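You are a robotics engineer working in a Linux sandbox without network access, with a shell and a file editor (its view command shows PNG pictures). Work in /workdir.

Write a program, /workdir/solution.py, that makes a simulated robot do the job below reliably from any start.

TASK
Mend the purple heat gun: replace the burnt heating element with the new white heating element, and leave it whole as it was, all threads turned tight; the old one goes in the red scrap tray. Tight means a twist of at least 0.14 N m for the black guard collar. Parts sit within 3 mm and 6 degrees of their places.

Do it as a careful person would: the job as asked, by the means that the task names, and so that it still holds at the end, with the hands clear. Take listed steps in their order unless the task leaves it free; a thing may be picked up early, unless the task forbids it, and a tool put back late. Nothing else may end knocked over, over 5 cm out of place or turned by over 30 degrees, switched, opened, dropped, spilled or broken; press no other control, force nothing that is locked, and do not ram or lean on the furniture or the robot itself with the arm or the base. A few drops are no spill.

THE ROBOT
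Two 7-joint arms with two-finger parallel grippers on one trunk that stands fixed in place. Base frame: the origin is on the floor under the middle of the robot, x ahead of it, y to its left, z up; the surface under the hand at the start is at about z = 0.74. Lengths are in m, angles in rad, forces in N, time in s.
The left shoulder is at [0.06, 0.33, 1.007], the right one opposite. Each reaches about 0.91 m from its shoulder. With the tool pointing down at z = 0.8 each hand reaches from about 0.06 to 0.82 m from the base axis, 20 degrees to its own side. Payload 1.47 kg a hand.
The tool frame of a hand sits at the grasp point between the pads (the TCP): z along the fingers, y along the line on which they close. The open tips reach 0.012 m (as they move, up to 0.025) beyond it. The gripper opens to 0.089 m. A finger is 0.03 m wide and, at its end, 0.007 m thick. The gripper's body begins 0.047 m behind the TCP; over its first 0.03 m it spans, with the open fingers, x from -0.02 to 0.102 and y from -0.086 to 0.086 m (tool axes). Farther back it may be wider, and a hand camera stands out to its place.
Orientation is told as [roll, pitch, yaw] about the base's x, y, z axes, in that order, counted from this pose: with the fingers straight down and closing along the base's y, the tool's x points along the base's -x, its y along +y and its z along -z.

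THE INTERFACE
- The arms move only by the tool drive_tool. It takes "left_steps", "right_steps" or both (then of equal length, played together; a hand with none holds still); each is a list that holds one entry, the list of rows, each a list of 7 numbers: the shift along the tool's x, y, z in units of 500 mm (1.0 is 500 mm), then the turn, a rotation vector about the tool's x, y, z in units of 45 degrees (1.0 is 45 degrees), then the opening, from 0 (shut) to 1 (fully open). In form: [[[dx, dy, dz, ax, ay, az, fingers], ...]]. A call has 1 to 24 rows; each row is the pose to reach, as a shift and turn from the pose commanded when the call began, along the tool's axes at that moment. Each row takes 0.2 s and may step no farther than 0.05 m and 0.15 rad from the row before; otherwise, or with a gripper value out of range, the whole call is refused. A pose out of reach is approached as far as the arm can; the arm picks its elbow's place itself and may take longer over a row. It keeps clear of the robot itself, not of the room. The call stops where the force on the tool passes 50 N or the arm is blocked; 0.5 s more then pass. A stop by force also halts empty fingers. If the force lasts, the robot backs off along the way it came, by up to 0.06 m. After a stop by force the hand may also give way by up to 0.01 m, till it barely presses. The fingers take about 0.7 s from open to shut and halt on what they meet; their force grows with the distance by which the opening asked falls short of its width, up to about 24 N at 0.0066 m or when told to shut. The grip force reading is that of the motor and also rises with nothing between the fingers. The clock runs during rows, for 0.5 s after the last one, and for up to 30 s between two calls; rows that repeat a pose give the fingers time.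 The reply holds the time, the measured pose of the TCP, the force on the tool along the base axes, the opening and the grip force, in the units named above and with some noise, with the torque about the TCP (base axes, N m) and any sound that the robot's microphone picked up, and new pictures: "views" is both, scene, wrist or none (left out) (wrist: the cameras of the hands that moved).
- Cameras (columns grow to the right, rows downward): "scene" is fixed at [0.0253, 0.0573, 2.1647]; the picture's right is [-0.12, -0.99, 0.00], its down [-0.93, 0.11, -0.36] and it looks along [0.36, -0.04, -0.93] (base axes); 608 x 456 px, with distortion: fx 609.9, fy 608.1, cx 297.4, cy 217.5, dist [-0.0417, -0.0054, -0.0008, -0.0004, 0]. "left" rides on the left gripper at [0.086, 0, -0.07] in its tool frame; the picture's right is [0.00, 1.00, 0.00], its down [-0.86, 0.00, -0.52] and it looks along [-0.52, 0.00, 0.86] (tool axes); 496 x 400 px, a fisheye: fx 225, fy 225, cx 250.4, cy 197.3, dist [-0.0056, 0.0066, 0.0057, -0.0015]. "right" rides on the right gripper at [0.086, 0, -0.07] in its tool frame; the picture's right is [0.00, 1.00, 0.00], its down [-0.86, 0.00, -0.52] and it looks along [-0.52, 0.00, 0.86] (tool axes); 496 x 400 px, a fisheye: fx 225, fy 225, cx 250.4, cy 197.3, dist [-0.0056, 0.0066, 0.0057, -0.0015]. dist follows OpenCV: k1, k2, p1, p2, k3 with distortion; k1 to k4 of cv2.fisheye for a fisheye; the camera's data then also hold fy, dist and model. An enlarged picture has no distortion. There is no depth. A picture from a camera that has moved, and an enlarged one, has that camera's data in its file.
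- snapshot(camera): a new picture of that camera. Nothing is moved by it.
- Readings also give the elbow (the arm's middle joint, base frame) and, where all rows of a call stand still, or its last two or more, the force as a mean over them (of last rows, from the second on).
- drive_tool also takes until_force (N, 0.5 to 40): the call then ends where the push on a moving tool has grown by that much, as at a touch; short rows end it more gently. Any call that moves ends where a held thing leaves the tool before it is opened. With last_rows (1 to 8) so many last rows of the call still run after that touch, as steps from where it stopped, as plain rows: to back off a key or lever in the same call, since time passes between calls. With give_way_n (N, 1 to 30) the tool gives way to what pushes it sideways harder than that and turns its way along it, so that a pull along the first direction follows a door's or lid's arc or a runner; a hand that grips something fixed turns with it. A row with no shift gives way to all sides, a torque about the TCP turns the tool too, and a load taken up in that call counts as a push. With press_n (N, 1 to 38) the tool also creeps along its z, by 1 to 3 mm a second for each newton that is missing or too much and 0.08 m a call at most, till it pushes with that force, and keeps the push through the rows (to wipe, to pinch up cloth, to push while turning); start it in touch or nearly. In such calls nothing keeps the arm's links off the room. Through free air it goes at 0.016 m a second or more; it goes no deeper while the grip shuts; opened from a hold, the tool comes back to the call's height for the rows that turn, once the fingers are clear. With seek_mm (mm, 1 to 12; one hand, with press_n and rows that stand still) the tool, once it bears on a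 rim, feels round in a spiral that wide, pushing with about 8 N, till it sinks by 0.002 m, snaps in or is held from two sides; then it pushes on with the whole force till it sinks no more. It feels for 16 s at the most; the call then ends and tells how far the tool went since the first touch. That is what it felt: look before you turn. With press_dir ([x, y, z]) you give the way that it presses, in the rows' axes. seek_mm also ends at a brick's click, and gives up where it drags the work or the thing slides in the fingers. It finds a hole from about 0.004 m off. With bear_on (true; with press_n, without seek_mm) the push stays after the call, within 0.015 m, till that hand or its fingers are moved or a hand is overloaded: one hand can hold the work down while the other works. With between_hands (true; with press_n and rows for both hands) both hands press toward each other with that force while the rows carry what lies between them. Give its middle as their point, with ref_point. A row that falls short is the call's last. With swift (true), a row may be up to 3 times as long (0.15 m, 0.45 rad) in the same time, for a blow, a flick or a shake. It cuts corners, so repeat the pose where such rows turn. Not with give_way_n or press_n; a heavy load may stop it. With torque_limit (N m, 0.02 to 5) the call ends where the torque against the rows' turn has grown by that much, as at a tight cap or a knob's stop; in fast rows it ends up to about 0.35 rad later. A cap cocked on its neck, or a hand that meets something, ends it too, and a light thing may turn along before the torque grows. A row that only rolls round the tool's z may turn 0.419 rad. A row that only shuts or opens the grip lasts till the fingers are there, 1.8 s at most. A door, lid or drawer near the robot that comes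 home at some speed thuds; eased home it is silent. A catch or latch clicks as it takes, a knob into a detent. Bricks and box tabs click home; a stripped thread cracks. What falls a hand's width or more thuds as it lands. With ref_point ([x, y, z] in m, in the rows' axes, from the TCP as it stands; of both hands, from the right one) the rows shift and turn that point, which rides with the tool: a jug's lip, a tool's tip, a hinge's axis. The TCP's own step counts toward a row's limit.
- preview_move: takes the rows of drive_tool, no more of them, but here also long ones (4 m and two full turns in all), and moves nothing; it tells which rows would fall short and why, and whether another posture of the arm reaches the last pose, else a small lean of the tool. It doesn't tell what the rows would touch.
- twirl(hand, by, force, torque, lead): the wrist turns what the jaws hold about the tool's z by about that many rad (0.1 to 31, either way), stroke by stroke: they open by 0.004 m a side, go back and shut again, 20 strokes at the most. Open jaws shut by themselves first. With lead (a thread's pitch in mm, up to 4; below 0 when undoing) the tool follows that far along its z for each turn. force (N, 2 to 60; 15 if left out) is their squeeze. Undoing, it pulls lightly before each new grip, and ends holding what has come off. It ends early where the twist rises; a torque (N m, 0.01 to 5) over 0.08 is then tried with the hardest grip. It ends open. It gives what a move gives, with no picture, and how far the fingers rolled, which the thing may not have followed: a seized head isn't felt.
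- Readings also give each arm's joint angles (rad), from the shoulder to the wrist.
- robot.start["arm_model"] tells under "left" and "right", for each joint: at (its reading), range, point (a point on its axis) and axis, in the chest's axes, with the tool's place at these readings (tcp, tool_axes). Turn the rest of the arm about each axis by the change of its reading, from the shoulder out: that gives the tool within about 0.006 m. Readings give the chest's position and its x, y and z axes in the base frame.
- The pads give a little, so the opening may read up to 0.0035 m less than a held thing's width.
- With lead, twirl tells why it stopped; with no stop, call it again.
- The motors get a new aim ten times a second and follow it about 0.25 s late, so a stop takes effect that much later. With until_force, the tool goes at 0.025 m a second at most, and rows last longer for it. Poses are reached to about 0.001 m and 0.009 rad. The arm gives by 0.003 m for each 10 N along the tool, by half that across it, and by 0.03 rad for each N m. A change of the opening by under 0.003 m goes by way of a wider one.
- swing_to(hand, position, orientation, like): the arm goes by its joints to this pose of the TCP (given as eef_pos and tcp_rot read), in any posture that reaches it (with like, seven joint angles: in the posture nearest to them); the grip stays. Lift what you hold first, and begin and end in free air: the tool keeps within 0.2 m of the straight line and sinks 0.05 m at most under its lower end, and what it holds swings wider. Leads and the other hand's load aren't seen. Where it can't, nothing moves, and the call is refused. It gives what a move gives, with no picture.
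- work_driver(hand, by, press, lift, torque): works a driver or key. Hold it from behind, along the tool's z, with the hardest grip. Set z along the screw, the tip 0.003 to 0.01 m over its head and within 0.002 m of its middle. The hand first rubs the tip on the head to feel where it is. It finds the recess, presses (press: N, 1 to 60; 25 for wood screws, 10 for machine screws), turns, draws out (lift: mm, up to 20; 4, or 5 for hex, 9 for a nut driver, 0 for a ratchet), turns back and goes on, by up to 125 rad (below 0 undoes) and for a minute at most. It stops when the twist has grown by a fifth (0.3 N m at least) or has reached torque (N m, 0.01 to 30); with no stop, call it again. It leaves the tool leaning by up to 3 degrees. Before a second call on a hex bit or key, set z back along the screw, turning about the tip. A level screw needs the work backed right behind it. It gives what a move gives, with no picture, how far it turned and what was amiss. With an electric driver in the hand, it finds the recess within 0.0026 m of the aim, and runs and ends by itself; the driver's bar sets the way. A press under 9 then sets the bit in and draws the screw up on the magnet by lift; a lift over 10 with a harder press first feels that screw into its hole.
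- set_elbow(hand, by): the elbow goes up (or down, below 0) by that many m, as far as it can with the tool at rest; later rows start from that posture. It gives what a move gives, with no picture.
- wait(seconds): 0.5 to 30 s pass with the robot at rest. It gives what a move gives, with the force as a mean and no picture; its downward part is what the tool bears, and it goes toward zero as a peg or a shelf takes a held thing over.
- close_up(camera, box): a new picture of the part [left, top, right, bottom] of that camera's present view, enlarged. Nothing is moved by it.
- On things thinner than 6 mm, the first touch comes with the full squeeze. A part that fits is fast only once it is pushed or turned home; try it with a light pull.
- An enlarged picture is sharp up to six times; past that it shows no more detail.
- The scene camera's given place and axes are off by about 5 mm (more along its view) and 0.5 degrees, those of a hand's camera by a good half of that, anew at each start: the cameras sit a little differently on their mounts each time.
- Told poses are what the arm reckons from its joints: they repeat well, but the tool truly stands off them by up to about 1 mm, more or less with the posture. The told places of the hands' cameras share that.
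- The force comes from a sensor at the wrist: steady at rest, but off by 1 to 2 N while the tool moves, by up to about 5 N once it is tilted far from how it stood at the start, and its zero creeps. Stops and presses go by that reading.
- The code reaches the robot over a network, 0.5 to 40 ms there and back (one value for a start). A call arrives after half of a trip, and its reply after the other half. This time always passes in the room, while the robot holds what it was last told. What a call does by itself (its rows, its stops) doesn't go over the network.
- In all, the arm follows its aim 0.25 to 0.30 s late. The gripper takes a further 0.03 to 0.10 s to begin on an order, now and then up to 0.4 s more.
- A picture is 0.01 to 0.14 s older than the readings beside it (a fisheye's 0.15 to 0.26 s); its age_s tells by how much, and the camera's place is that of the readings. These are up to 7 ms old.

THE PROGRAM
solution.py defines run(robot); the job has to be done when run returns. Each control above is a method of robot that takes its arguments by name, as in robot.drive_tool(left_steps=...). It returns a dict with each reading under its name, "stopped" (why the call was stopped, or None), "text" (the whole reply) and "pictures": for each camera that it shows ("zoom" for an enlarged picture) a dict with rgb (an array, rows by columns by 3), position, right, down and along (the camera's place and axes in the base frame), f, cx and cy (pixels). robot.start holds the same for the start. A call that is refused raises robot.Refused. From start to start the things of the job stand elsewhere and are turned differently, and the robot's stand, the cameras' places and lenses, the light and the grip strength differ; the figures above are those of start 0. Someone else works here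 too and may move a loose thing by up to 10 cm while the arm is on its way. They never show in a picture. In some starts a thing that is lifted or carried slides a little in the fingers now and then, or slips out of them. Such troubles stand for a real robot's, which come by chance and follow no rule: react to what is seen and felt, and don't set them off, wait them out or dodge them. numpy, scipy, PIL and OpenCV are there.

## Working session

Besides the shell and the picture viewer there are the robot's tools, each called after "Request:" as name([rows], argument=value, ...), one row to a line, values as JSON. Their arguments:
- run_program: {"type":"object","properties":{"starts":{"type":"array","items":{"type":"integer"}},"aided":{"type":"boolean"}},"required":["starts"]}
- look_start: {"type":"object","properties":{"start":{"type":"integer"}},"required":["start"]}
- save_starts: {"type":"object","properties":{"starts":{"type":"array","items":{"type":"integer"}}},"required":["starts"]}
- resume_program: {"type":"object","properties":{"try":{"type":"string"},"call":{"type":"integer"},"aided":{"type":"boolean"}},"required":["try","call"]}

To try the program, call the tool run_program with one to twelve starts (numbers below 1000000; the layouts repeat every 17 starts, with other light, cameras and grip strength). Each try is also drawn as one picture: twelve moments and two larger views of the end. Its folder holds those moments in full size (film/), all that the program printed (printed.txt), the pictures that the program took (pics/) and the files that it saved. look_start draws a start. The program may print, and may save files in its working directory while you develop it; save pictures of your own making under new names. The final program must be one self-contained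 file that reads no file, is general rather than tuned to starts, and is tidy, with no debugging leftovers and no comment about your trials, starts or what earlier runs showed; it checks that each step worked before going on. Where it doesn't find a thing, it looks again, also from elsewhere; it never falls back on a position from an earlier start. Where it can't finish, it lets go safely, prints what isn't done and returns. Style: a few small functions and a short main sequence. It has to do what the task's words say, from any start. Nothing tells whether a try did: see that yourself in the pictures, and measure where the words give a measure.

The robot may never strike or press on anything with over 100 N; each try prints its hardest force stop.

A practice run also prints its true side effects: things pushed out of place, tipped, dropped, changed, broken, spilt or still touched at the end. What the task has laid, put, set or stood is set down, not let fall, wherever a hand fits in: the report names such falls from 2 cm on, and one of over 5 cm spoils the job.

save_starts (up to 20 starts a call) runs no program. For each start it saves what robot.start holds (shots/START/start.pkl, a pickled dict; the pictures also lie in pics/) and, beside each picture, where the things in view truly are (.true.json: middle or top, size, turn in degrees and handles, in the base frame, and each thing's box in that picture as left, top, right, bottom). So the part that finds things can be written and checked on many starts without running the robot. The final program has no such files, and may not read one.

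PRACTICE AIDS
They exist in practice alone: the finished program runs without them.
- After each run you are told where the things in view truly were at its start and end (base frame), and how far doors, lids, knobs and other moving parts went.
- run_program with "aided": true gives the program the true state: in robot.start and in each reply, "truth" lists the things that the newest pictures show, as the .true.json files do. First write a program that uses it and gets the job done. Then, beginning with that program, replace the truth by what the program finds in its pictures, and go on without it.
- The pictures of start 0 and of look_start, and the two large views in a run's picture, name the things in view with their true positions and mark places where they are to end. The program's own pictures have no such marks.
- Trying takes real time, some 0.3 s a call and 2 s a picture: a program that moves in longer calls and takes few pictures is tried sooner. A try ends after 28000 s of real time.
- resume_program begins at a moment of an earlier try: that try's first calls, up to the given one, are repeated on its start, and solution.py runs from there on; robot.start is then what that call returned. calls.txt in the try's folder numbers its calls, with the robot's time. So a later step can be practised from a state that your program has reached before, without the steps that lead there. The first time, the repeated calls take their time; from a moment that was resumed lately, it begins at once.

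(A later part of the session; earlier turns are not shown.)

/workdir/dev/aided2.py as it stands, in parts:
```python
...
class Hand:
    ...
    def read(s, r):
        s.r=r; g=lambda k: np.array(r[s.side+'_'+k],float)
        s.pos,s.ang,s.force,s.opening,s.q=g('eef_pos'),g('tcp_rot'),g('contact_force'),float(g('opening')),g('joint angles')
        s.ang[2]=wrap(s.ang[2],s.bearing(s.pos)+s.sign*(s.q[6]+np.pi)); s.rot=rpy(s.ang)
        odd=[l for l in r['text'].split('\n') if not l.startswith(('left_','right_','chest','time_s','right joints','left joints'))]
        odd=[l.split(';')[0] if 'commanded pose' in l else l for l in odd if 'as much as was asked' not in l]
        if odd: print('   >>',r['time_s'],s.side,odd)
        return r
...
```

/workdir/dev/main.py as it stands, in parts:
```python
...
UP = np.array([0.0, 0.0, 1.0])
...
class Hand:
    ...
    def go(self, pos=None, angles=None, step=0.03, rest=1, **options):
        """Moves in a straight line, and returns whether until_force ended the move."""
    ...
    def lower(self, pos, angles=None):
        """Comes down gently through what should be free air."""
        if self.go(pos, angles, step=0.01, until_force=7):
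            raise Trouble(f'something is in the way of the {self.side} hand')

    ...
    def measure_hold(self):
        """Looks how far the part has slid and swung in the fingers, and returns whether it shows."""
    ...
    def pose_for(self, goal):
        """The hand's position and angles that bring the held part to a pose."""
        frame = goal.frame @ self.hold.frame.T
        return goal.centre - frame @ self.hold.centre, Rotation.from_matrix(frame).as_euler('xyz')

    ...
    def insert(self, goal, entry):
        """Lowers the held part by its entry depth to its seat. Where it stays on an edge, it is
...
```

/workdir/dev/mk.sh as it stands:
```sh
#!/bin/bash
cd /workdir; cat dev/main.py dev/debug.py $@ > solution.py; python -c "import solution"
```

```bash
cd /workdir && sed -n 760,1052p dev/main.py; cat dev/debug.py; cat dev/res.sh
```

```text
            taken = tried + self.others(part) + self.along_gun()
            fresh = all(apart(pose.centre, spot) > 0.028 for spot in taken)
            if score > 0.27 and fresh and len(tried) < 2:
                tried.append(pose.centre)
                guesses = [part.on_table(pose.centre, 25, way) for way in ways]
                if hand.see(part, *guesses, table_colour=colour, starts=6):
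                    self.clutter = low_things(hand.picture, colour)
                    return True
        return False

    def confirm(self, hand, part):
        """Takes a close look at a part, and returns whether it is still where it was."""
        if self.on_gun(part):
            return hand.see(part, (part.pose, [6, 6, 8, 6, 6, 0]))
        return hand.see(part, part.on_table(part.pose.centre, 12, stance(part.pose.frame)), starts=8)

    def user(self, part):
        return self.right if part.pinned else self.fitter

    def loose(self):
        return [part for part in self.parts if part.pose and not self.on_gun(part)]

    def room(self, part, pos, angles):
        """How far the fingers, opened round a part, and the hand keep off all else."""
        posts = [(*self.gun[:2], 0.035, self.tube.seat + 0.035), (*self.tray[:2], 0.07, TABLE + 0.035)]
        posts += [(*point[:2], 0.035, SOCKET_TOP) for point in self.along_gun()]
        posts += [(*other.pose.centre[:2], 0.03, 2 * other.pose.centre[2] - TABLE)
                  for other in self.loose() if other is not part]
        return min(0.02, clearance(pos, angles, 1.4 * part.width, posts + self.clutter))

    def ways_to_take(self, part):
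        """Hands, their angles and the places along a part to take it at, the handiest first.
        A part that lies ready before the gun is taken so that it can be stood up."""
        centre, (_, pins, axis), way = part.pose.centre, part.pose.frame.T, stance(part.pose.frame)
        hand = self.user(part)
        if apart(centre, hand.shoulder) > 0.62 and not self.on_gun(part):
            hand = self.nearest(centre)
        if way < 0 or way and part.pinned:
            return [(hand, [0, UNDER, yaw], way * part.hold) for yaw in (0, -0.6, 0.6, 1.2 * hand.sign)]
        if way:
            return [(hand, [0, 0, yaw], part.hold)
                    for yaw in hand.yaw_at(centre, np.arange(0.6, 3.1, 0.6))]
        yaw = bearing(axis)
        roll = rolled(part, pins @ frame_of([0, 0, yaw]))
        ways = [(hand, angles, hold) for angles in ([roll, 0, yaw], [-roll, 0, yaw + np.pi])
                for hold in np.linspace(part.hold, -0.008, 4)]
        if (axis[1] < -0.92 and not roll and centre[0] < self.gun[0] - 0.08 and centre[1] > -0.2
                and apart(centre, self.right.shoulder) < 0.62):
            ways.insert(0, (self.right, [0, OVER, yaw], part.hold))
        return ways

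    def best_grip(self, part):
        """The grip with the most room that has not failed yet."""
        grips = []
        for rank, (hand, angles, hold) in enumerate(self.ways_to_take(part)):
            pos = part.pose.centre + hold * part.pose.frame[:, 2] + 0.017 * frame_of(angles)[:, 2]
            pos[2] = max(pos[2], TABLE + 0.028)
            merit = 0 if self.on_gun(part) else self.room(part, pos, angles)
            if angles[1] == OVER:
                merit += 0.03 if merit > 0.006 else -0.03
            merit += 0.003 * (apart(pos, hand.pos) < 0.03 and alike(angles, hand.angles, 0.3))
            merit -= 0.06 * sum(apart(pos, grip.pos) < 0.005 and alike(angles, grip.angles, 0.3)
                                for grip in self.failed)
            grips.append(Grip(merit - 0.0003 * rank, hand, pos, angles))
        return max(grips, key=lambda grip: grip.merit)

    def pick(self, part):
        """Takes a part from wherever it has got to, and returns the hand that holds it."""
        if part is self.collar and self.on_gun(part) and part.pose.centre[2] < part.seat + 0.01:
            return self.unscrew()
        for _ in range(5):
            _, hand, pos, angles = self.best_grip(part)
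            self.use(hand).fingers(1.4 * part.width)
            hand.travel(pos + 0.05 * UP, angles)
            if not self.confirm(hand, part):
                self.search(part)
                continue
            grip = self.best_grip(part)
            if grip.hand is hand and alike(grip.angles, angles, 0.7):
                hand.settle(grip.pos + 0.04 * UP, grip.angles)
                load = hand.load
                self.failed.append(grip)
                hand.grasp(part, grip.pos)
                self.failed.pop()
                if self.on_gun(part):
                    hand.draw_off(load)
                return hand
        raise Trouble(f'the {part.name} does not stay put')

    def onto_collar(self, hand, z):
        """Sets the open fingers round the collar, square to the thread."""
        hand.fingers(self.collar.width + 0.018)
        angles = [0, 0, hand.yaw_at(self.gun)]
        hand.settle(at_height(self.gun, min(hand.pos[2], SOCKET_TOP + 0.09)), angles)
        hand.lower(at_height(self.gun, z + 0.0205), angles)

    def unscrew(self):
        hand, collar = self.sight(self.tube), self.collar
        self.onto_collar(hand, collar.pose.centre[2])
        if 'come off' not in hand.twirl(by=-20, force=24, torque=1.0, lead=-3):
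            raise lose(collar, 'does not come off')
        collar.pose = Pose(hand.pos - 0.021 * UP, hand.frame)
        hand.take_up(collar)
        return hand

    def put_aside(self, hand):
        """Puts the held part down before the gun, where it and the others are best taken again."""
        part = hand.part

        def merit(spot):
            pos, angles = hand.resting_pose(spot)
            part.pose = part.resting(spot, frame_of(angles) @ hand.hold.frame)
            crowd = min(0.11, *(apart(spot, other) for other in self.others(part) + self.blocked))
            far = apart(spot, hand.shoulder) > 0.65 or apart(spot, self.user(part).shoulder) > 0.61
            liked = 0.2 if stance(part.pose.frame) else -0.09
            return (sum(self.best_grip(other).merit for other in self.loose()) + crowd - far
                    + 2 * self.room(part, pos, angles) - 0.01 * abs(spot[1] - liked))

        spot = max((np.array([self.gun[0] - 0.17, y, TABLE]) for y in np.arange(-0.27, 0.31, 0.03)),
                   key=merit)
        try:
            hand.set_down(spot)
        finally:
            if hand.part:
                self.blocked.append(spot)

    def fetch(self, part):
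        """Gets a part into the hand that is to use it, the right way round."""
        for _ in range(8):
            hand = self.pick(part)
            upness = hand.hold.frame[2, 2]
            usable = part is self.old or (0.3 < upness < 0.94 if part.pinned else upness > 0.94)
            if hand is self.user(part) and usable:
                return hand
            self.put_aside(hand)
        raise Trouble(f'the {part.name} does not come to lie handy')

    def look_for_tray(self, hand, angles):
        for _ in range(3):
            before = self.tray
            hand.travel(at_height(before + 0.17 * frame_of(angles)[:, 2], CLEAR), angles)
            self.tray = self.find_colour('tray', is_red, TABLE + 0.02)
            if apart(before, self.tray) < 0.025:
                return

    def free_hands(self):
        """Puts down what is still held, and lifts both hands clear."""
        for hand in self.hands:
            if hand.part:
                self.put_aside(hand)
            elif hand.pos[2] < CLEAR - 0.005:
                hand.fingers(max(hand.opening + 0.008, 0.04))
            hand.rise()

    def recover(self):
        self.free_hands()
        for part in self.parts:
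            if part.lost:
                self.search(part)


# ---------------------------------------------------------------- the steps

def survey(bench):
    bench.tray = bench.find_colour('tray', is_red, TABLE + 0.02)
    bench.find_nozzle()
    for hand in sorted(bench.hands, key=lambda hand: hand is bench.fitter):
        bench.calibrate(hand)
    for part in (bench.collar, bench.tube, bench.old):
        part.pose = bench.seated(part)


def lay_out(bench, part):
    if part.pose is None:
        bench.search(part)
    if bench.best_grip(part).angles[1] != OVER:
        bench.put_aside(bench.pick(part))


def take_off(bench, part):
    if bench.on_gun(part):
        bench.put_aside(bench.pick(part))


def scrap(bench, part):
    hand = bench.fetch(part)
    angles = hand.resting_pose(bench.tray)[1]
    bench.look_for_tray(hand, angles)
    hand.set_down(at_height(bench.tray, TABLE + 0.004))
    seen = bench.confirm(hand, part)
    bench.look_for_tray(hand, angles)
    if not seen or apart(part.pose.centre, bench.tray) > 0.04:
        raise lose(part, 'is not in the tray')


def plug_in(bench, part):
    hand, socket = bench.fetch(part), bench.socket
    hand.go(hand.pos + 0.03 * UP, step=0.006)
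    hand.measure_hold()
    pins = frame_of([0, UNDER, 0]) @ hand.hold.frame[:, 1]
    yaw = slope(pins[0], pins[1])
    hand.travel(at_height(bench.gun + 0.015 * heading(yaw), SOCKET_TOP + 0.1), [0, UNDER, yaw])
    if not hand.see(socket, (bench.seated(socket), [8, 8, 3, 0, 0, 35])):
        raise Trouble('the socket does not show')
    way_round = np.sign(socket.pose.frame[:, 1] @ part.pose.frame[:, 1])
    goal = Pose(socket.pose.centre + (part.seat - socket.seat) * UP,
                socket.pose.frame * [way_round, way_round, 1])
    hand.go(hand.pose_for(goal)[0] + 0.03 * UP)
    hand.insert(goal, 0.011)
    hand.touch(0.01, 10)
    if hand.latched():
        hand.release(0.02)
        hand.go(hand.pos + 0.05 * hand.frame[:, 2], step=0.015, rest=0)
    if not hand.latched():
        raise Trouble(f'the {part.name} has not snapped home')


def put_on(bench, part, onto, above=0.0):
    """Fetches the tube or the collar and lowers it over what is seated on the gun."""
    if not bench.on_gun(part):
        bench.sight(onto)
    hand = bench.fetch(part)
    bench.over_gun()
    hand.insert(Pose(bench.seated(part, above).centre, with_axis(part.pose.frame, UP)), 0.06)
    hand.release(0.018)
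    return hand


def refit_tube(bench):
    if not bench.fitter.latched():
        take_off(bench, bench.tube)
        plug_in(bench, bench.new)
    put_on(bench, bench.tube, bench.new)
    if not bench.sight(bench.tube).latched():
        raise Trouble('the element has come loose')


def refit_collar(bench):
    collar = bench.collar
    if not bench.fitter.latched():
        take_off(bench, collar)
        refit_tube(bench)
    hand = put_on(bench, collar, bench.tube, THREAD)
    bench.onto_collar(hand, collar.seat + THREAD)
    before = hand.pos[2]
    stopped = hand.twirl(by=20, force=20, torque=0.3, lead=3)
    gap = THREAD - (before - hand.pos[2])
    hand.fingers(collar.width + 0.02)
    if bench.sight(bench.tube).see(collar, (bench.seated(collar), [1, 1, 9, 0, 0, 0])):
        gap = collar.pose.centre[2] - collar.seat
    if 'twist' not in stopped or gap > 0.003:
        raise lose(collar, 'is not screwed home')
    if not hand.latched():
        raise Trouble('the element has come loose')


def attempt(bench, step, errors):
    """Tries a step until it works, and returns whether it did."""
    for _ in range(6):
        try:
            bench.recover()
            step()
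            return True
        except errors as trouble:
            print('Trouble:', trouble)
    return False


def plan(bench):
    return [
        ('find the heat gun and the tray', lambda: survey(bench)),
        ('lay out the white element', lambda: lay_out(bench, bench.new)),
        ('unscrew the collar', lambda: take_off(bench, bench.collar)),
        ('take off the tube', lambda: take_off(bench, bench.tube)),
        ('put the burnt element in the tray', lambda: scrap(bench, bench.old)),
        ('plug in the white element', lambda: plug_in(bench, bench.new)),
        ('put the tube back', lambda: refit_tube(bench)),
        ('screw the collar on tight', lambda: refit_collar(bench)),
    ]


def run(robot):
    bench, errors = Bench(robot), (Trouble, robot.Refused)
    steps = plan(bench)
    while steps and attempt(bench, steps[0][1], errors):
        steps.pop(0)
    if steps:
        print('Not done:', '; '.join(name for name, _ in steps))
    for finish in (bench.free_hands, bench.left.home, bench.right.home):
        try:
            finish()
        except errors as trouble:
            print('Trouble:', trouble)


# ======== debug
import pickle as _pk, time as _time, traceback as _tb, sys as _sys
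import warnings; warnings.simplefilter('ignore')
np.set_printoptions(suppress=True, precision=3, linewidth=170)
_N=[0]; _LAST={}; _CALLS=[0]; _RESUME=None; _LOG=open('log.txt','w') if _sys.argv[0]!='-c' else None
def _log(*a): print(*a,file=_LOG,flush=True)
def print(*a,**k):
    import builtins
    if 'file' not in k and _LOG: builtins.print(*a,file=_LOG,flush=True)
    builtins.print(*a,**k)
_KEY={'collar':'black guard','tube':'steel','burnt element':'burnt','white element':'white'}
def _who():
    return '<'.join(f.name for f in _tb.extract_stack()[::-1][2:] if f.filename==__file__ and not f.name.startswith(('_','<')) and f.name not in ('run','go','note','attempt','see'))[:52]
_note=Hand.note
def _n(s,r):
    s.reply=r
    odd=[l.split('; the commanded')[0][:150] for l in r['text'].split('\n') if not l.startswith(('left_','right_','chest','time_s','right joints','left joints','taken')) and 'as much as was asked' not in l and 'pictures' not in l]
    if odd: _log('   >>',r['time_s'],s.side,odd,_who())
    return _note(s,r)
Hand.note=_n
class _R:
    def __init__(s,r): s._r=r
    def __getattr__(s,k):
        a=getattr(s._r,k)
        if k in ('start','Refused'): return a
        def f(**kw):
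            _CALLS[0]+=1; r=a(**kw)
            if k in ('snapshot','close_up'): _LAST['truth']=r.get('truth'); _LAST['hand']=_LAST.get(kw['camera'])
            return r
        return f
_run=run
def run(robot): _run(_R(robot))
_plan=plan
def plan(b):
    steps=_plan(b); first=0; _LAST['bench']=b
    parts=[*b.parts,b.socket]
    if _RESUME:
        first,st=_pk.loads(bytes.fromhex(_RESUME)); _CALLS[0]+=st['calls']
        for k,v in st['bench'].items(): setattr(b,k,None if v is None else np.array(v))
        for p,v in zip(parts,st['poses']): p.pose=v and Pose(np.array(v[0]),np.array(v[1]))
        for h,v in zip(b.hands,st['cal']): h.camera_error=np.array(v)
        b.fitter=getattr(b,st['fitter'])
        if first>5: b.left.sounds.append('snap')
    def wrapped(i,name,f):
        def _g():
            if i not in _LAST and i:
                _LAST[i]=1
                st=dict(calls=_CALLS[0],fitter=b.fitter.side,bench={k:getattr(b,k).tolist() for k in ('gun','tray','handle')},poses=[p.pose and (p.pose[0].tolist(),p.pose[1].tolist()) for p in parts],cal=[h.camera_error.tolist() for h in b.hands])
                _pk.dump(st,open('state%d.pk'%i,'wb'))
            _LAST['step']=i
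            _log('== step',i,name,'call',_CALLS[0],'t',max(h.reply['time_s'] for h in b.hands)); return f()
        return _g
    return [(n,wrapped(i,n,f)) for i,(n,f) in enumerate(steps) if i>=first]
_hi=Hand.__init__
def _h(s,robot,side,snd): _LAST[side]=s; _hi(s,robot,side,snd)
Hand.__init__=_h
_best=best_fits
def best_fits(picture,part,guesses,**kw):
    t=_time.process_time(); out=_best(picture,part,guesses,**kw); h=_LAST['hand']; _N[0]+=1; score,pose=out[0]; guess=guesses[0][0]
    T=[x for x in _LAST.get('truth') or [] if x['name'].startswith(_KEY.get(part.name,'?')) and 'centre' in x]
    err='err %s tilt %s yaw %s'%(((pose.centre-T[0]['centre'])*1000).round(1),T[0]['tilt'],T[0]['yaw']) if T else ''
    d=Rotation.from_matrix(guess.frame.T@pose.frame).as_euler('XYZ',degrees=True).round(1)
    _log('%03d t%.0f %s %s %.2f %s d%s %s %s | %.0fs %s'%(_N[0],h.reply['time_s'],h.side[0],part.name[:6],score,pose.centre.round(4).tolist(),((pose.centre-guess.centre)*1000).round(1),d,err,_time.process_time()-t,_who()))
    _pk.dump(dict(picture,tag=part.name,side=h.side,pos=h.pos,truth=_LAST.get('truth') or [],guesses=[(tuple(g),s) for g,s in guesses],kw=kw,out=[(s,tuple(p)) for s,p in out],edges=part.edges,who=_who()),open('%03d_%s.pkl'%(_N[0],part.name.split()[0]),'wb'))
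    return out
_patch=patch
def patch(picture,coloured,z):
    a,m=_patch(picture,coloured,z); _log('   patch',coloured.__name__,round(a,4),m); return a,m
_touch=Hand.touch
def _t(s,depth,force=2.5):
    o=_touch(s,depth,force); _log('   touch',o,s.side[0],s.pos.round(4).tolist(),'open',s.opening,_who()); return o
Hand.touch=_t
_travel=Hand.travel
def _s(s,pos,angles):
    t=s.reply['time_s']; j=s.joints.copy()
    try: _travel(s,pos,angles)
    finally: _log('   travel',s.side[0],pos.round(3),np.round(angles,2),'%.0fs'%(s.reply['time_s']-t),s.joints.round(1),_who())
Hand.travel=_s
_pf=Hand.pose_for
def _p(s,goal):
    p,a=_pf(s,goal); _log('   aim',p.round(4).tolist(),a.round(3)); return p,a
Hand.pose_for=_p
_init=Trouble.__init__
def _i(s,*a): _init(s,*a); print('TROUBLE',a,_who(),'call',_CALLS[0])
Trouble.__init__=_i
_cal=Bench.calibrate
def _c(s,h): _cal(s,h); _log('   cal',h.side,s.gun.round(4),(h.camera_error[:3]*1000).round(1),np.degrees(h.camera_error[3:]).round(2))
Bench.calibrate=_c
_gr=Hand.grasp
def _g2(s,part,pos):
    try: _gr(s,part,pos)
    finally: _log('   grasp',s.side[0],part.name,pos.round(4).tolist(),s.angles.round(2),'open',s.opening,'load',s.load,'room %.4f'%_LAST['bench'].room(part,pos,s.angles),'clutter',len(_LAST['bench'].clutter))
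Hand.grasp=_g2
#!/bin/bash
# res.sh RUN STEP [extra]
cd /workdir
python - <<P > /tmp/res.py
import pickle,sys
st=pickle.load(open('runs/$1/state$2.pk','rb')); print('_RESUME=%r'%pickle.dumps(($2,st),protocol=2).hex()); print('resume',"$1",'call',st['calls'],file=sys.stderr)
P
dev/mk.sh /tmp/res.py $3
```

```bash
cd /workdir && python - <<'P'
s=open('dev/main.py').read()
s=s.replace("""    hand.go(hand.pose_for(goal)[0] + 0.03 * UP)
    hand.insert(goal, 0.011)
""","""    hand.measure_hold()
    hand.lower(hand.pose_for(goal)[0] + 0.03 * UP)
    hand.insert(goal, 0.011)
""")
open('dev/main.py','w').write(s)
P
cp dev/main.py dev/main_v5.py; dev/mk.sh && cd dev && time python g1.py 2>&1 | tail -20
```

```text
      take tube left [0.595 0.12  0.916] [0.   0.   0.23] room -0.0213 hold 0.017
      set tube left [0.425 0.06  0.74 ] [ 0.  -0.   0.2]
      take white element right [ 0.425 -0.116  0.768] [ 0.    0.96 -1.57] room 0.0200 hold 0.026
      0.9s
15 [0.545 0.02  0.899] [0.423, 0.24, 0.753] -55.0
      take white element left [0.413 0.233 0.77 ] [ 0.    0.   -2.53] room 0.0200 hold 0.012
      set white element left [ 0.375 -0.09   0.74 ] [-0.    0.   -1.57]
      set collar left [0.375 0.21  0.74 ] [ 0.  -0.   0.2]
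      take tube left [0.545 0.02  0.916] [0.   0.   0.03] room -0.0213 hold 0.017
      set tube left [0.375 0.06  0.74 ] [ 0.  -0.   0.2]
      take white element right [ 0.375 -0.116  0.768] [ 0.    0.96 -1.57] room 0.0200 hold 0.026
      0.9s
16 [ 0.645 -0.03   0.899] [0.592, 0.27, 0.753] -44.0
      take white element left [0.584 0.261 0.77 ] [ 0.    0.   -2.34] room 0.0197 hold 0.012
      set white element left [ 0.475 -0.09   0.74 ] [-0.    0.   -1.57]
      set collar right [0.475 0.09  0.74 ] [ 0.  -0.  -0.2]
      take tube right [ 0.645 -0.03   0.916] [ 0.    0.   -0.13] room -0.0213 hold 0.017
      set tube right [0.475 0.    0.74 ] [ 0.  -0.  -0.2]
      take white element right [ 0.475 -0.116  0.768] [ 0.    0.96 -1.57] room 0.0200 hold 0.026
      0.8s
real	0m14.937s
user	0m15.089s
sys	0m0.044s
```

Request:
run_program(starts=[33,35,8,10,12,14,15,23], aided=true)

```text
start 33: the program ran to its end; ended at 598 s after 253 calls; force stops 0; side effects: hg element is still touched; picture: runs/026_start33/film.png
truly, at the start (base frame, m): steel nozzle tube middle [0.645, -0.03, 0.899], turned -90.0 degrees; white heating element middle [0.592, 0.27, 0.753], turned -44.0 degrees; black guard collar middle [0.645, -0.03, 0.87], turned -90.0 degrees; burnt heating element middle [0.645, -0.03, 0.89], turned -90.0 degrees; red scrap tray top [0.635, -0.325, 0.744], turned -90.0 degrees; purple heat gun middle [0.645, -0.087, 0.81], turned -90.0 degrees
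truly, at the end (base frame, m): steel nozzle tube middle [0.476, -0.21, 0.773], turned -91.0 degrees; white heating element middle [0.327, -0.43, 1.081], turned -144.0 degrees; black guard collar middle [0.476, 0.091, 0.755], turned -93.0 degrees; burnt heating element middle [0.633, -0.286, 0.757], turned -179.0 degrees; red scrap tray top [0.635, -0.325, 0.744], turned -90.0 degrees
TROUBLE ('there is nothing to set the white element on',) set_down<put_aside<fetch<plug_in call 199
Trouble: there is nothing to set the white element on
TROUBLE ('there is nothing to set the white element on',) set_down<put_aside<free_hands<recover call 207
Trouble: there is nothing to set the white element on
TROUBLE ('there is nothing to set the white element on',) set_down<put_aside<free_hands<recover call 215
Trouble: there is nothing to set the white element on
TROUBLE ('there is nothing to set the white element on',) set_down<put_aside<free_hands<recover call 223
Trouble: there is nothing to set the white element on
TROUBLE ('there is nothing to set the white element on',) set_down<put_aside<free_hands<recover call 233
Trouble: there is nothing to set the white element on
TROUBLE ('there is nothing to set the white element on',) set_down<put_aside<free_hands<recover call 241
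Trouble: there is nothing to set the white element on
Not done: plug in the white element; put the tube back; screw the collar on tight
TROUBLE ('there is nothing to set the white element on',) set_down<put_aside<free_hands call 249
Trouble: there is nothing to set the white element on

start 35: the program ran to its end; ended at 1213 s after 505 calls; force stops 0; side effects: hg element is still touched; picture: runs/026_start35/film.png
truly, at the start (base frame, m): steel nozzle tube middle [0.545, 0.02, 0.899], turned -90.0 degrees; white heating element middle [0.429, -0.053, 0.753], turned -174.0 degrees; black guard collar middle [0.545, 0.02, 0.87], turned -90.0 degrees; burnt heating element middle [0.545, 0.02, 0.89], turned -90.0 degrees; red scrap tray top [0.535, -0.275, 0.744], turned -90.0 degrees; purple heat gun middle [0.545, -0.036, 0.81], turned -90.0 degrees; spares block middle [0.535, 0.23, 0.749], turned -90.0 degrees; red scrap tray middle [0.535, -0.275, 0.757], turned -90.0 degrees
truly, at the end (base frame, m): steel nozzle tube middle [0.375, 0.299, 0.773], turned -79.0 degrees; white heating element middle [0.318, -0.418, 1.073], turned 46.0 degrees; black guard collar middle [0.375, 0.21, 0.755], turned 99.0 degrees; burnt heating element middle [0.533, -0.24, 0.757], turned -180.0 degrees; red scrap tray top [0.535, -0.275, 0.744], turned -90.0 degrees; red scrap tray middle [0.535, -0.275, 0.757], turned -90.0 degrees
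TROUBLE ('there is nothing to set the white element on',) set_down<put_aside<lay_out call 90
Trouble: there is nothing to set the white element on
TROUBLE ('the white element has not snapped home',) plug_in call 260
Trouble: the white element has not snapped home
TROUBLE ('the white element has not snapped home',) plug_in call 314
Trouble: the white element has not snapped home
TROUBLE ('something is in the way of the right hand',) lower<travel<set_down<put_aside<fetch<plug_in call 350
Trouble: something is in the way of the right hand
TROUBLE ('the white element has not snapped home',) plug_in call 400
Trouble: the white element has not snapped home
TROUBLE ('the white element has not snapped home',) plug_in call 485
Trouble: the white element has not snapped home
TROUBLE ('there is nothing to set the white element on',) set_down<put_aside<free_hands<recover call 493
Trouble: there is nothing to set the white element on
Not done: plug in the white element; put the tube back; screw the collar on tight
TROUBLE ('there is nothing to set the white element on',) set_down<put_aside<free_hands call 501
Trouble: there is nothing to set the white element on

start 8: the program ran to its end; ended at 1168 s after 486 calls; force stops 0; side effects: none; picture: runs/026_start8/film.png
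truly, at the start (base frame, m): steel nozzle tube middle [0.595, 0.02, 0.899], turned -90.0 degrees; white heating element middle [0.449, 0.008, 0.753], turned 141.0 degrees; black guard collar middle [0.595, 0.02, 0.87], turned -90.0 degrees; burnt heating element middle [0.595, 0.02, 0.89], turned -90.0 degrees; red scrap tray top [0.585, -0.275, 0.744], turned -90.0 degrees; purple heat gun middle [0.595, -0.037, 0.81], turned -90.0 degrees; red scrap tray middle [0.585, -0.275, 0.757], turned -90.0 degrees; spares block middle [0.585, 0.23, 0.749], turned -90.0 degrees
truly, at the end (base frame, m): steel nozzle tube middle [0.425, 0.3, 0.773], turned -83.0 degrees; white heating element middle [0.417, -0.292, 0.753], turned -11.0 degrees; black guard collar middle [0.426, 0.211, 0.755], turned 97.0 degrees; burnt heating element middle [0.584, -0.235, 0.757], turned -180.0 degrees; red scrap tray top [0.585, -0.275, 0.744], turned -90.0 degrees
TROUBLE ('something is in the way of the right hand',) lower<travel<set_down<put_aside<lay_out call 77
Trouble: something is in the way of the right hand
TROUBLE ('the right hand does not reach [0.642 0.028 0.928]',) settle<insert<plug_in call 245
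Trouble: the right hand does not reach [0.642 0.028 0.928]
TROUBLE ('something is in the way of the right hand',) lower<travel<set_down<put_aside<fetch<plug_in call 288
Trouble: something is in the way of the right hand
TROUBLE ('the white element slipped out of the fingers',) lose<drive<plug_in call 323
Trouble: the white element slipped out of the fingers
TROUBLE ('the right hand does not reach [0.642 0.031 0.93 ]',) settle<insert<plug_in call 352
Trouble: the right hand does not reach [0.642 0.031 0.93 ]
TROUBLE ('the right hand does not reach [0.641 0.03  0.927]',) settle<insert<plug_in call 424
Trouble: the right hand does not reach [0.641 0.03  0.927]
TROUBLE ('the white element slipped out of the fingers',) lose<drive<rise<travel<plug_in call 484
Trouble: the white element slipped out of the fingers
Not done: plug in the white element; put the tube back; screw the collar on tight

start 10: the program ran to its end; ended at 995 s after 431 calls; force stops 0; side effects: none; picture: runs/026_start10/film.png
truly, at the start (base frame, m): steel nozzle tube middle [0.595, 0.07, 0.899], turned -90.0 degrees; white heating element middle [0.392, 0.207, 0.753], turned -27.0 degrees; black guard collar middle [0.595, 0.07, 0.87], turned -90.0 degrees; burnt heating element middle [0.595, 0.07, 0.89], turned -90.0 degrees; red scrap tray top [0.585, -0.225, 0.744], turned -90.0 degrees; spares block middle [0.585, 0.28, 0.749], turned -90.0 degrees; purple heat gun middle [0.595, 0.014, 0.81], turned -90.0 degrees
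truly, at the end (base frame, m): steel nozzle tube middle [0.426, 0.06, 0.773], turned -86.0 degrees; white heating element middle [0.428, -0.09, 0.753], turned 0.0 degrees; black guard collar middle [0.426, 0.211, 0.755], turned 91.0 degrees; burnt heating element middle [0.587, -0.187, 0.757], turned -180.0 degrees; red scrap tray top [0.585, -0.225, 0.744], turned -90.0 degrees
TROUBLE ('the right hand does not reach [0.641 0.079 0.93 ]',) settle<insert<plug_in call 240
Trouble: the right hand does not reach [0.641 0.079 0.93 ]
TROUBLE ('the right hand does not reach [0.641 0.079 0.929]',) settle<insert<plug_in call 275
Trouble: the right hand does not reach [0.641 0.079 0.929]
TROUBLE ('the right hand does not reach [0.641 0.079 0.928]',) settle<insert<plug_in call 311
Trouble: the right hand does not reach [0.641 0.079 0.928]
TROUBLE ('the right hand does not reach [0.64  0.079 0.927]',) settle<insert<plug_in call 345
Trouble: the right hand does not reach [0.64  0.079 0.927]
TROUBLE ('the right hand does not reach [0.641 0.078 0.928]',) settle<insert<plug_in call 381
Trouble: the right hand does not reach [0.641 0.078 0.928]
TROUBLE ('the right hand does not reach [0.64  0.079 0.931]',) settle<insert<plug_in call 415
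Trouble: the right hand does not reach [0.64  0.079 0.931]
Not done: plug in the white element; put the tube back; screw the collar on tight

start 12: the program ran to its end; ended at 1259 s after 485 calls; force stops 0; side effects: none; picture: runs/026_start12/film.png
truly, at the start (base frame, m): steel nozzle tube middle [0.545, -0.03, 0.899], turned -90.0 degrees; white heating element middle [0.537, 0.281, 0.753], turned -28.0 degrees; black guard collar middle [0.545, -0.03, 0.87], turned -90.0 degrees; burnt heating element middle [0.545, -0.03, 0.89], turned -90.0 degrees; red scrap tray top [0.535, -0.325, 0.744], turned -90.0 degrees; purple heat gun middle [0.545, -0.087, 0.81], turned -90.0 degrees; spares block middle [0.535, 0.18, 0.749], turned -90.0 degrees; red scrap tray middle [0.535, -0.325, 0.757], turned -90.0 degrees; heat gun leaflet middle [0.75, 0.126, 0.873], turned -91.0 degrees
truly, at the end (base frame, m): steel nozzle tube middle [0.375, 0.03, 0.773], turned -98.0 degrees; white heating element middle [0.512, -0.309, 0.757], turned 34.0 degrees; black guard collar middle [0.376, 0.18, 0.755], turned -99.0 degrees; burnt heating element middle [0.539, -0.275, 0.767], turned -178.0 degrees; red scrap tray top [0.535, -0.324, 0.744], turned -90.0 degrees; red scrap tray middle [0.535, -0.324, 0.757], turned -90.0 degrees
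TROUBLE ('the burnt element is not in the tray',) lose<scrap call 169
Trouble: the burnt element is not in the tray
TROUBLE ('something is in the way of the right hand',) lower<travel<set_down<scrap call 289
Trouble: something is in the way of the right hand
TROUBLE ('something is in the way of the right hand',) lower<travel<set_down<scrap call 335
Trouble: something is in the way of the right hand
TROUBLE ('the burnt element is not in the tray',) lose<scrap call 396
Trouble: the burnt element is not in the tray
TROUBLE ('something is in the way of the right hand',) lower<grasp<pick<fetch<scrap call 406
Trouble: something is in the way of the right hand
TROUBLE ('the burnt element does not stay put',) pick<fetch<scrap call 483
Trouble: the burnt element does not stay put
Not done: put the burnt element in the tray; plug in the white element; put the tube back; screw the collar on tight

start 14: the program ran to its end; ended at 4300 s after 1650 calls; force stops 0; side effects: none; picture: runs/026_start14/film.png
truly, at the start (base frame, m): steel nozzle tube middle [0.595, 0.12, 0.899], turned -90.0 degrees; white heating element middle [0.423, 0.183, 0.753], turned -102.0 degrees; black guard collar middle [0.595, 0.12, 0.87], turned -90.0 degrees; burnt heating element middle [0.595, 0.12, 0.89], turned -90.0 degrees; red scrap tray top [0.585, -0.175, 0.744], turned -90.0 degrees; purple heat gun middle [0.595, 0.063, 0.81], turned -90.0 degrees; spares block middle [0.585, 0.33, 0.749], turned -90.0 degrees; red scrap tray middle [0.585, -0.175, 0.757], turned -90.0 degrees
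truly, at the end (base frame, m): steel nozzle tube middle [0.425, 0.09, 0.773], turned -91.0 degrees; white heating element middle [0.424, 0.012, 0.753], turned 1.0 degrees; black guard collar middle [0.426, 0.269, 0.755], turned 86.0 degrees; burnt heating element middle [0.584, -0.138, 0.757], turned -179.0 degrees; red scrap tray top [0.585, -0.175, 0.744], turned -90.0 degrees; spares block middle [0.585, 0.33, 0.749], turned -90.0 degrees
TROUBLE ('something is in the way of the left hand',) lower<travel<set_down<put_aside<lay_out call 69
Trouble: something is in the way of the left hand
TROUBLE ('there is nothing to set the white element on',) set_down<put_aside<lay_out call 124
Trouble: there is nothing to set the white element on
TROUBLE ('there is nothing to set the white element on',) set_down<put_aside<free_hands<recover call 132
Trouble: there is nothing to set the white element on
TROUBLE ('there is nothing to set the white element on',) set_down<put_aside<fetch<plug_in call 315
Trouble: there is nothing to set the white element on
TROUBLE ('the white element does not come to lie handy',) fetch<plug_in call 601
Trouble: the white element does not come to lie handy
TROUBLE ('the white element does not come to lie handy',) fetch<plug_in call 894
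Trouble: the white element does not come to lie handy
TROUBLE ('the white element does not come to lie handy',) fetch<plug_in call 1161
Trouble: the white element does not come to lie handy
TROUBLE ('the white element does not come to lie handy',) fetch<plug_in call 1439
Trouble: the white element does not come to lie handy
TROUBLE ('there is nothing to set the white element on',) set_down<put_aside<fetch<plug_in call 1632
Trouble: there is nothing to set the white element on
Not done: plug in the white element; put the tube back; screw the collar on tight

start 15: the program ran to its end; ended at 772 s after 321 calls; force stops 0; side effects: hg element is still touched; picture: runs/026_start15/film.png
truly, at the start (base frame, m): steel nozzle tube middle [0.545, 0.02, 0.899], turned -90.0 degrees; white heating element middle [0.423, 0.24, 0.753], turned -55.0 degrees; black guard collar middle [0.545, 0.02, 0.87], turned -90.0 degrees; burnt heating element middle [0.545, 0.02, 0.89], turned -90.0 degrees; red scrap tray top [0.535, -0.275, 0.744], turned -90.0 degrees; purple heat gun middle [0.545, -0.037, 0.81], turned -90.0 degrees; spares block middle [0.516, 0.239, 0.749], turned -61.0 degrees; heat gun leaflet middle [0.736, 0.284, 0.873], turned -90.0 degrees
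truly, at the end (base frame, m): steel nozzle tube middle [0.375, 0.06, 0.773], turned -106.0 degrees; white heating element middle [0.318, -0.418, 1.071], turned 46.0 degrees; black guard collar middle [0.376, 0.21, 0.755], turned 99.0 degrees; burnt heating element middle [0.534, -0.234, 0.757], turned -180.0 degrees; red scrap tray top [0.535, -0.275, 0.744], turned -90.0 degrees; red scrap tray middle [0.535, -0.275, 0.757], turned -90.0 degrees; spares block middle [0.516, 0.239, 0.749], turned -61.0 degrees
TROUBLE ('the tube slipped out of the fingers',) lose<drive<lower<travel<set_down<put_aside<take_off call 117
Trouble: the tube slipped out of the fingers
TROUBLE ('there is nothing to set the white element on',) set_down<put_aside<fetch<plug_in call 198
Trouble: there is nothing to set the white element on
TROUBLE ('the white element has not snapped home',) plug_in call 277
Trouble: the white element has not snapped home
TROUBLE ('there is nothing to set the white element on',) set_down<put_aside<free_hands<recover call 285
Trouble: there is nothing to set the white element on
TROUBLE ('there is nothing to set the white element on',) set_down<put_aside<free_hands<recover call 293
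Trouble: there is nothing to set the white element on
TROUBLE ('there is nothing to set the white element on',) set_down<put_aside<free_hands<recover call 301
Trouble: there is nothing to set the white element on
TROUBLE ('there is nothing to set the white element on',) set_down<put_aside<free_hands<recover call 309
Trouble: there is nothing to set the white element on
Not done: plug in the white element; put the tube back; screw the collar on tight
TROUBLE ('there is nothing to set the white element on',) set_down<put_aside<free_hands call 317
Trouble: there is nothing to set the white element on

start 23: the program ran to its end; ended at 443 s after 214 calls; force stops 0; side effects: none; picture: runs/026_start23/film.png
truly, at the start (base frame, m): steel nozzle tube middle [0.545, -0.03, 0.899], turned -90.0 degrees; white heating element middle [0.552, 0.113, 0.753], turned 106.0 degrees; black guard collar middle [0.545, -0.03, 0.87], turned -90.0 degrees; burnt heating element middle [0.545, -0.03, 0.89], turned -90.0 degrees; red scrap tray top [0.535, -0.325, 0.744], turned -90.0 degrees; purple heat gun middle [0.545, -0.087, 0.81], turned -90.0 degrees; spares block middle [0.535, 0.18, 0.749], turned -90.0 degrees
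truly, at the end (base frame, m): steel nozzle tube middle [0.375, 0.031, 0.773], turned -98.0 degrees; white heating element middle [0.376, -0.061, 0.77], turned 169.0 degrees; black guard collar middle [0.376, 0.182, 0.755], turned -99.0 degrees; burnt heating element middle [0.545, -0.031, 0.89], turned -90.0 degrees; red scrap tray top [0.535, -0.325, 0.744], turned -90.0 degrees; red scrap tray middle [0.535, -0.325, 0.757], turned -90.0 degrees
TROUBLE ('the burnt element sticks in the gun',) draw_off<pick<fetch<scrap call 146
Trouble: the burnt element sticks in the gun
TROUBLE ('the burnt element sticks in the gun',) draw_off<pick<fetch<scrap call 158
Trouble: the burnt element sticks in the gun
TROUBLE ('the burnt element sticks in the gun',) draw_off<pick<fetch<scrap call 170
Trouble: the burnt element sticks in the gun
TROUBLE ('the burnt element sticks in the gun',) draw_off<pick<fetch<scrap call 182
Trouble: the burnt element sticks in the gun
TROUBLE ('the burnt element sticks in the gun',) draw_off<pick<fetch<scrap call 196
Trouble: the burnt element sticks in the gun
TROUBLE ('the burnt element sticks in the gun',) draw_off<pick<fetch<scrap call 209
Trouble: the burnt element sticks in the gun
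Not done: put the burnt element in the tray; plug in the white element; put the tube back; screw the collar on tight
```

```bash
cd /workdir; grep -n "" runs/026_start10/log.txt | sed -n '/== step 1/,/TROUBLE/p' | cut -c1-230 | head -120
```

```text
21:== step 1 lay out the white element call 44 t 57.8
22:   travel l [0.475 0.17  1.025] [0.   0.   0.23] 3s [ 0.  -0.1  0.3  2.   0.   1.2 -2.6] search<lay_out
23:011 t61 l white  0.94 [0.3915, 0.2092, 0.7521] d[-83.6  39.1  -2.9] [63.6 -2.6  0. ] err [-0.5  2.2 -0.9] tilt 90 yaw -27.0 | 4s spy<search<lay_out
24:012 t61 l white  1.29 [0.3928, 0.2085, 0.753] d[ 1.3 -0.7 -2. ] [62.6 -2.4  0. ] err [ 0.8  1.5 -0. ] tilt 90 yaw -27.0 | 3s spy<search<lay_out
25:   travel l [0.387 0.198 0.819] [ 0.    0.   -2.05] 16s [ 0.3 -0.1  0.1  2.7  0.   0.6  1.5] pick<lay_out
26:013 t85 l white  1.37 [0.3926, 0.2084, 0.7536] d[-0.2 -0.2 -1.4] [62.6  0.2 -0.3] err [0.6 1.4 0.6] tilt 90 yaw -27.0 | 2s confirm<pick<lay_out
27:   grasp l white element [0.3871, 0.1977, 0.7706] [0.01 0.   4.24] open 0.026 load -0.3 room 0.0200 clutter 486
28:   travel l [ 0.425 -0.103  0.835] [ 0.    0.   -1.57] 14s [ 0.6  0.5  0.3  1.8 -0.2  0.9  2.6] set_down<put_aside<lay_out
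29:014 t108 l white  1.12 [0.4245, -0.0659, 0.8307] d[-1.  23.2 26.2] [ 1.9 46.9  0. ] err [-0.5 24.1 12.7] tilt 90 yaw 0.0 | 2s measure_hold<set_down<put_aside<lay_out
30:015 t108 l white  1.06 [0.4246, -0.0682, 0.8284] d[ 0.1 -2.3 -2.3] [-0.9  0.3 25.8] err [-0.4 21.8 10.4] tilt 90 yaw 0.0 | 1s measure_hold<set_down<put_aside<lay_out
31:   travel l [ 0.425 -0.069  0.766] [0.   1.1  1.57] 26s [ 0.8  0.6 -0.3  2.2  2.   1.  -2.7] set_down<put_aside<lay_out
32:   touch True l [0.4249, -0.0688, 0.7695] open 0.0256 set_down<put_aside<lay_out
33:== step 2 unscrew the collar call 79 t 143.9
34:   travel l [0.595 0.07  0.977] [0.   0.   0.15] 6s [ 0.8  0.5 -0.4  1.4  0.2  1.3 -2.6] over_gun<sight<unscrew<pick<take_off
35:016 t150 l tube 1.43 [0.5956, 0.0704, 0.8991] d[0.5 0.3 0.1] [-0.  0.  0.] err [0.6 0.4 0.1] tilt 0 yaw -90.0 | 1s sight<unscrew<pick<take_off
36:   >> 209.3 left ['fingers rolled: -14.835', 'strokes: 5', 'stopped: it has come off its thread and is still held'] twirl<unscrew<pick<take_off
37:   travel l [0.426 0.21  0.841] [0.  0.  0.2] 21s [ 0.5 -0.1 -0.2  2.5 -0.   0.7 -2.6] set_down<put_aside<take_off
38:017 t230 l collar 1.17 [0.4261, 0.2107, 0.8211] d[ 0.2  0.3 14.4] [-1.3  0.4 -0. ] err [ 0.1 -0.3  0.1] tilt 1 yaw 91.0 | 2s measure_hold<set_down<put_aside<take_off
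39:018 t230 l collar 1.10 [0.4259, 0.2107, 0.8214] d[-0.1  0.   0.3] [ 0.4  0.  -0. ] err [-0.1 -0.3  0.4] tilt 1 yaw 91.0 | 1s measure_hold<set_down<put_aside<take_off
40:   touch True l [0.4253, 0.2108, 0.7762] open 0.0512 set_down<put_aside<take_off
41:== step 3 take off the tube call 105 t 247.9
42:   travel l [0.596 0.07  0.966] [0.   0.   0.15] 5s [ 0.5  0.4 -0.1  1.5  0.   1.2 -2.6] pick<take_off
43:019 t254 l tube 1.54 [0.5937, 0.0703, 0.8994] d[-1.9 -0.1  0.3] [0.1 0.5 0. ] err [-0.3  0.3  0.4] tilt 0 yaw -89.0 | 1s confirm<pick<take_off
44:   grasp l tube [0.5937, 0.0703, 0.9164] [ 0.   -0.    0.15] open 0.0324 load -0.3 room -0.0213 clutter 486
45:   travel l [0.425 0.06  0.855] [ 0.   -0.01  0.2 ] 12s [ 0.6  0.1  0.   2.3 -0.   0.8 -2.3] set_down<put_aside<take_off
46:020 t277 l tube 1.51 [0.4263, 0.0596, 0.8383] d[ 0.4  0.2 14.1] [ 0.1 -0.7 -8.5] err [ 0.3 -0.4  0.3] tilt 1 yaw -86.0 | 2s measure_hold<set_down<put_aside<take_off
47:021 t277 l tube 1.63 [0.4263, 0.0596, 0.8386] d[-0.   0.1  0.3] [0. 0. 0.] err [ 0.3 -0.4  0.6] tilt 1 yaw -86.0 | 1s measure_hold<set_down<put_aside<take_off
48:   touch True l [0.4256, 0.06, 0.7907] open 0.0324 set_down<put_aside<take_off
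49:== step 4 put the burnt element in the tray call 129 t 295.4
50:   travel r [0.585 0.07  0.965] [ 0.   -0.61  0.  ] 7s [ 0.8  0.4 -0.   1.7 -0.7  0.7 -2. ] pick<fetch<scrap
51:022 t307 r burnt  1.12 [0.5921, 0.0703, 0.8896] d[-3.   0.2  0.1] [ 0.1 -0.3 -0. ] err [-1.9  0.3 -0.4] tilt 0 yaw -89.0 | 1s confirm<pick<fetch<scrap
52:   grasp r burnt element [0.5823, 0.0703, 0.9155] [ 0.   -0.61  0.  ] open 0.026 load -0.7 room -0.0214 clutter 486
53:   >> 318.9 right ['heard: pop'] drive<draw_off<pick<fetch<scrap
54:   travel r [ 0.59  -0.37   1.012] [ 0.    0.96 -1.57] 9s [-0.2  0.4 -0.3  1.5  0.9  1.7 -2.2] look_for_tray<scrap
55:   patch is_red 0.0 None
56:   patch is_red 0.007 [ 0.581 -0.201  0.76 ]
57:   travel r [ 0.581 -0.341  1.012] [ 0.    0.96 -1.57] 2s [-0.2  0.4 -0.3  1.6  0.9  1.7 -2.2] look_for_tray<scrap
58:   patch is_red 0.0 None
59:   patch is_red 0.0044 [ 0.582 -0.186  0.76 ]
60:   travel r [ 0.582 -0.212  0.832] [ 0.    0.96 -1.57] 10s [ 0.   0.5 -0.2  1.9  1.1  1.2 -2.4] set_down<scrap
61:023 t340 r burnt  0.98 [0.5796, -0.1856, 0.8204] d[-1.6  0.4 12.2] [-0.3  0.6 -0. ] err [-1.4  0.4  0.4] tilt 90 yaw 180.0 | 3s measure_hold<set_down<scrap
62:024 t340 r burnt  1.05 [0.5797, -0.1857, 0.8207] d[ 0.1 -0.1  0.3] [ 0.1  0.  -1.4] err [-1.3  0.3  0.7] tilt 90 yaw 180.0 | 1s measure_hold<set_down<scrap
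63:   touch True r [0.5832, -0.2121, 0.7709] open 0.026 set_down<scrap
64:025 t356 r burnt  1.45 [0.5852, -0.1858, 0.7575] d[3.6 0.5 2.5] [ 90.    0.1 -11.3] err [-1.8  1.2  0.5] tilt 90 yaw -180.0 | 3s confirm<scrap
65:   travel r [ 0.582 -0.326  1.012] [ 0.    0.96 -1.57] 7s [-0.2  0.4 -0.2  1.7  0.9  1.6 -2.2] look_for_tray<scrap
66:   patch is_red 0.0 None
67:   patch is_red 0.0092 [ 0.582 -0.215  0.76 ]
68:   travel r [ 0.582 -0.355  1.012] [ 0.    0.96 -1.57] 1s [-0.2  0.4 -0.2  1.6  0.9  1.7 -2.2] look_for_tray<scrap
69:   patch is_red 0.0 None
70:   patch is_red 0.0075 [ 0.581 -0.218  0.76 ]
71:== step 5 plug in the white element call 171 t 364.1
72:   travel r [ 0.415 -0.086  0.872] [ 0.   -0.61  0.  ] 11s [ 0.1 -0.2  0.5  2.6 -1.1  0.3 -1.5] pick<fetch<plug_in
73:026 t376 r white  0.16 [0.4164, -0.0944, 0.7685] d[-8.9 -4.2 -4. ] [-0.  0.  0.] err [-4.6 22.6 15.5] tilt 90 yaw 175.0 | 2s confirm<pick<fetch<plug_in
74:   travel r [ 0.425 -0.09   1.025] [ 0.    0.   -0.02] 8s [ 0.6 -0.1  0.   2.   0.   1.3 -2.6] search<pick<fetch<plug_in
75:027 t384 r white  0.86 [0.4196, -0.1172, 0.7518] d[ -5.7 -27.   -3.2] [-94.8   1.9   0. ] err [-1.4 -0.2 -1.2] tilt 90 yaw 175.0 | 4s spy<search<pick<fetch<plug_in
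76:028 t384 r white  1.63 [0.4192, -0.1169, 0.7544] d[-0.4  0.2 -0.6] [-94.8   1.    0. ] err [-1.8  0.1  1.4] tilt 90 yaw 175.0 | 3s spy<search<pick<fetch<plug_in
77:   travel r [ 0.42  -0.105  0.822] [0.   0.   1.49] 17s [ 0.5  0.1  0.1  2.4 -0.   0.7  2.2] pick<fetch<plug_in
78:029 t410 r white  1.27 [0.4203, -0.1165, 0.7536] d[ 1.1  0.4 -1.4] [-95.5   0.1  -9.1] err [-0.7  0.5  0.6] tilt 90 yaw 175.0 | 3s confirm<pick<fetch<plug_in
79:   grasp r white element [0.4214, -0.1046, 0.7706] [ 0.    0.   -4.81] open 0.0256 load -0.4 room 0.0200 clutter 0
80:   travel r [ 0.425 -0.132  0.835] [ 0.    0.01 -1.57] 18s [ 0.5  0.  -0.   2.4  0.   0.7 -1.1] set_down<put_aside<fetch<plug_in
81:030 t436 r white  1.29 [0.4231, -0.134, 0.8238] d[ -1.9 -14.5  19.6] [ 0.5 34.8  0. ] err [ -1.9 -15.    6.8] tilt 90 yaw 0.0 | 3s measure_hold<set_down<put_aside<fetch<plug_in
82:031 t436 r white  1.19 [0.4233, -0.1341, 0.824] d[ 0.2 -0.1  0.2] [ 0.2 -0.3 17.3] err [ -1.7 -15.1   6. ] tilt 90 yaw 0.0 | 1s measure_hold<set_down<put_aside<fetch<plug_in
83:   travel r [ 0.427 -0.128  0.799] [ 0.    1.1  -1.57] 19s [ 0.6  0.4 -0.6  2.4  1.5  1.3 -2.8] set_down<put_aside<fetch<plug_in
84:   touch True r [0.4269, -0.1291, 0.7698] open 0.0256 set_down<put_aside<fetch<plug_in
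85:   travel r [ 0.416 -0.122  0.838] [ 0.   -0.61  0.  ] 16s [ 0.4 -0.1  0.1  2.7 -1.5  0.3 -1.2] pick<fetch<plug_in
86:032 t481 r white  0.14 [0.4372, -0.1242, 0.7721] d[11.6 -3.4 -0.4] [-0.  0.  0.] err [  9.2 -43.2  19.1] tilt 90 yaw -2.0 | 2s confirm<pick<fetch<plug_in
87:   travel r [ 0.426 -0.121  1.025] [ 0.    0.   -0.08] 7s [ 0.8 -0.2 -0.3  2.1 -0.1  1.3 -2.5] search<pick<fetch<plug_in
88:033 t488 r white  1.04 [0.4268, -0.0808, 0.7547] d[ 1.2 39.9 -0.3] [87.1  0.2 -0. ] err [-1.2  0.2  1.7] tilt 90 yaw -2.0 | 4s spy<search<pick<fetch<plug_in
89:034 t488 r white  1.65 [0.4269, -0.0806, 0.7536] d[ 0.1  0.3 -1.4] [87.2  0.6  0. ] err [-1.1  0.4  0.6] tilt 90 yaw -2.0 | 3s spy<search<pick<fetch<plug_in
90:   travel r [ 0.426 -0.106  0.818] [ 0.    0.96 -1.62] 12s [ 0.7  0.2 -0.5  2.5  1.5  1.  -2.6] pick<fetch<plug_in
91:035 t509 r white  1.70 [0.4263, -0.0801, 0.7536] d[-0.5  0.5 -1.4] [87.7 -0.3 -8.4] err [-1.7  0.9  0.6] tilt 90 yaw -2.0 | 2s confirm<pick<fetch<plug_in
92:   grasp r white element [0.4253, -0.106, 0.768] [ 0.    0.96 -1.61] open 0.0256 load -0.8 room 0.0200 clutter 0
93:036 t519 r white  1.33 [0.4246, -0.0792, 0.783] d[-1.8  0.3 13.6] [  0.2   0.5 171.5] err [-1.4  0.8 -0. ] tilt 90 yaw -3.0 | 2s measure_hold<plug_in
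94:037 t519 r white  1.45 [0.4251, -0.0794, 0.7832] d[ 0.4 -0.2  0.3] [-0.   0.3 -1.1] err [-1.9  0.6  0.2] tilt 90 yaw -3.0 | 1s measure_hold<plug_in
95:   travel r [0.61  0.073 0.97 ] [ 0.   -0.61  0.17] 14s [ 1.   0.4 -0.4  1.7 -0.3  0.5 -2.3] plug_in
96:038 t534 r socket 1.81 [0.592, 0.0705, 0.8704] d[-3.6  0.1  0.4] [-0.   0.   0.6]  | 0s plug_in
97:039 t534 r white  1.17 [0.6245, 0.0754, 0.9436] d[-1.   1.4 14.3] [ -0.1  -0.4 170.4] err [-1.5  0.4  0.6] tilt 0 yaw 90.0 | 2s measure_hold<plug_in
98:040 t534 r white  1.32 [0.6243, 0.0755, 0.9437] d[-0.2  0.1  0.1] [ 0.  -0.1 -0.5] err [-1.7  0.5  0.7] tilt 0 yaw 90.0 | 1s measure_hold<plug_in
99:   aim [0.5779, 0.0674, 0.9158] [-0.005 -0.617  0.188]
100:041 t540 r white  1.19 [0.5691, 0.0666, 0.8905] d[-23.3  -4.1 -15.5] [ -1.8 -51.4  -0. ] err [-24.9  -3.4 -29.5] tilt 0 yaw 90.0 | 2s measure_hold<insert<plug_in
101:042 t540 r white  1.13 [0.5686, 0.0672, 0.891] d[-0.5  0.6  0.5] [-1.8  0.2 -8.6] err [-25.4  -2.8 -28. ] tilt 0 yaw 90.0 | 1s measure_hold<insert<plug_in
102:   aim [0.6406, 0.0785, 0.9164] [-0.015  0.288  0.175]
103:   >> 544.5 right ['right hand out of reach, approached as far as the arm can: row 7 (row 7: the arm is stretched; short by 0.011 m and 0.157 rad)'] drive<settle<insert<plug_in
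104:TROUBLE ('the right hand does not reach [0.641 0.079 0.93 ]',) settle<insert<plug_in call 240
```

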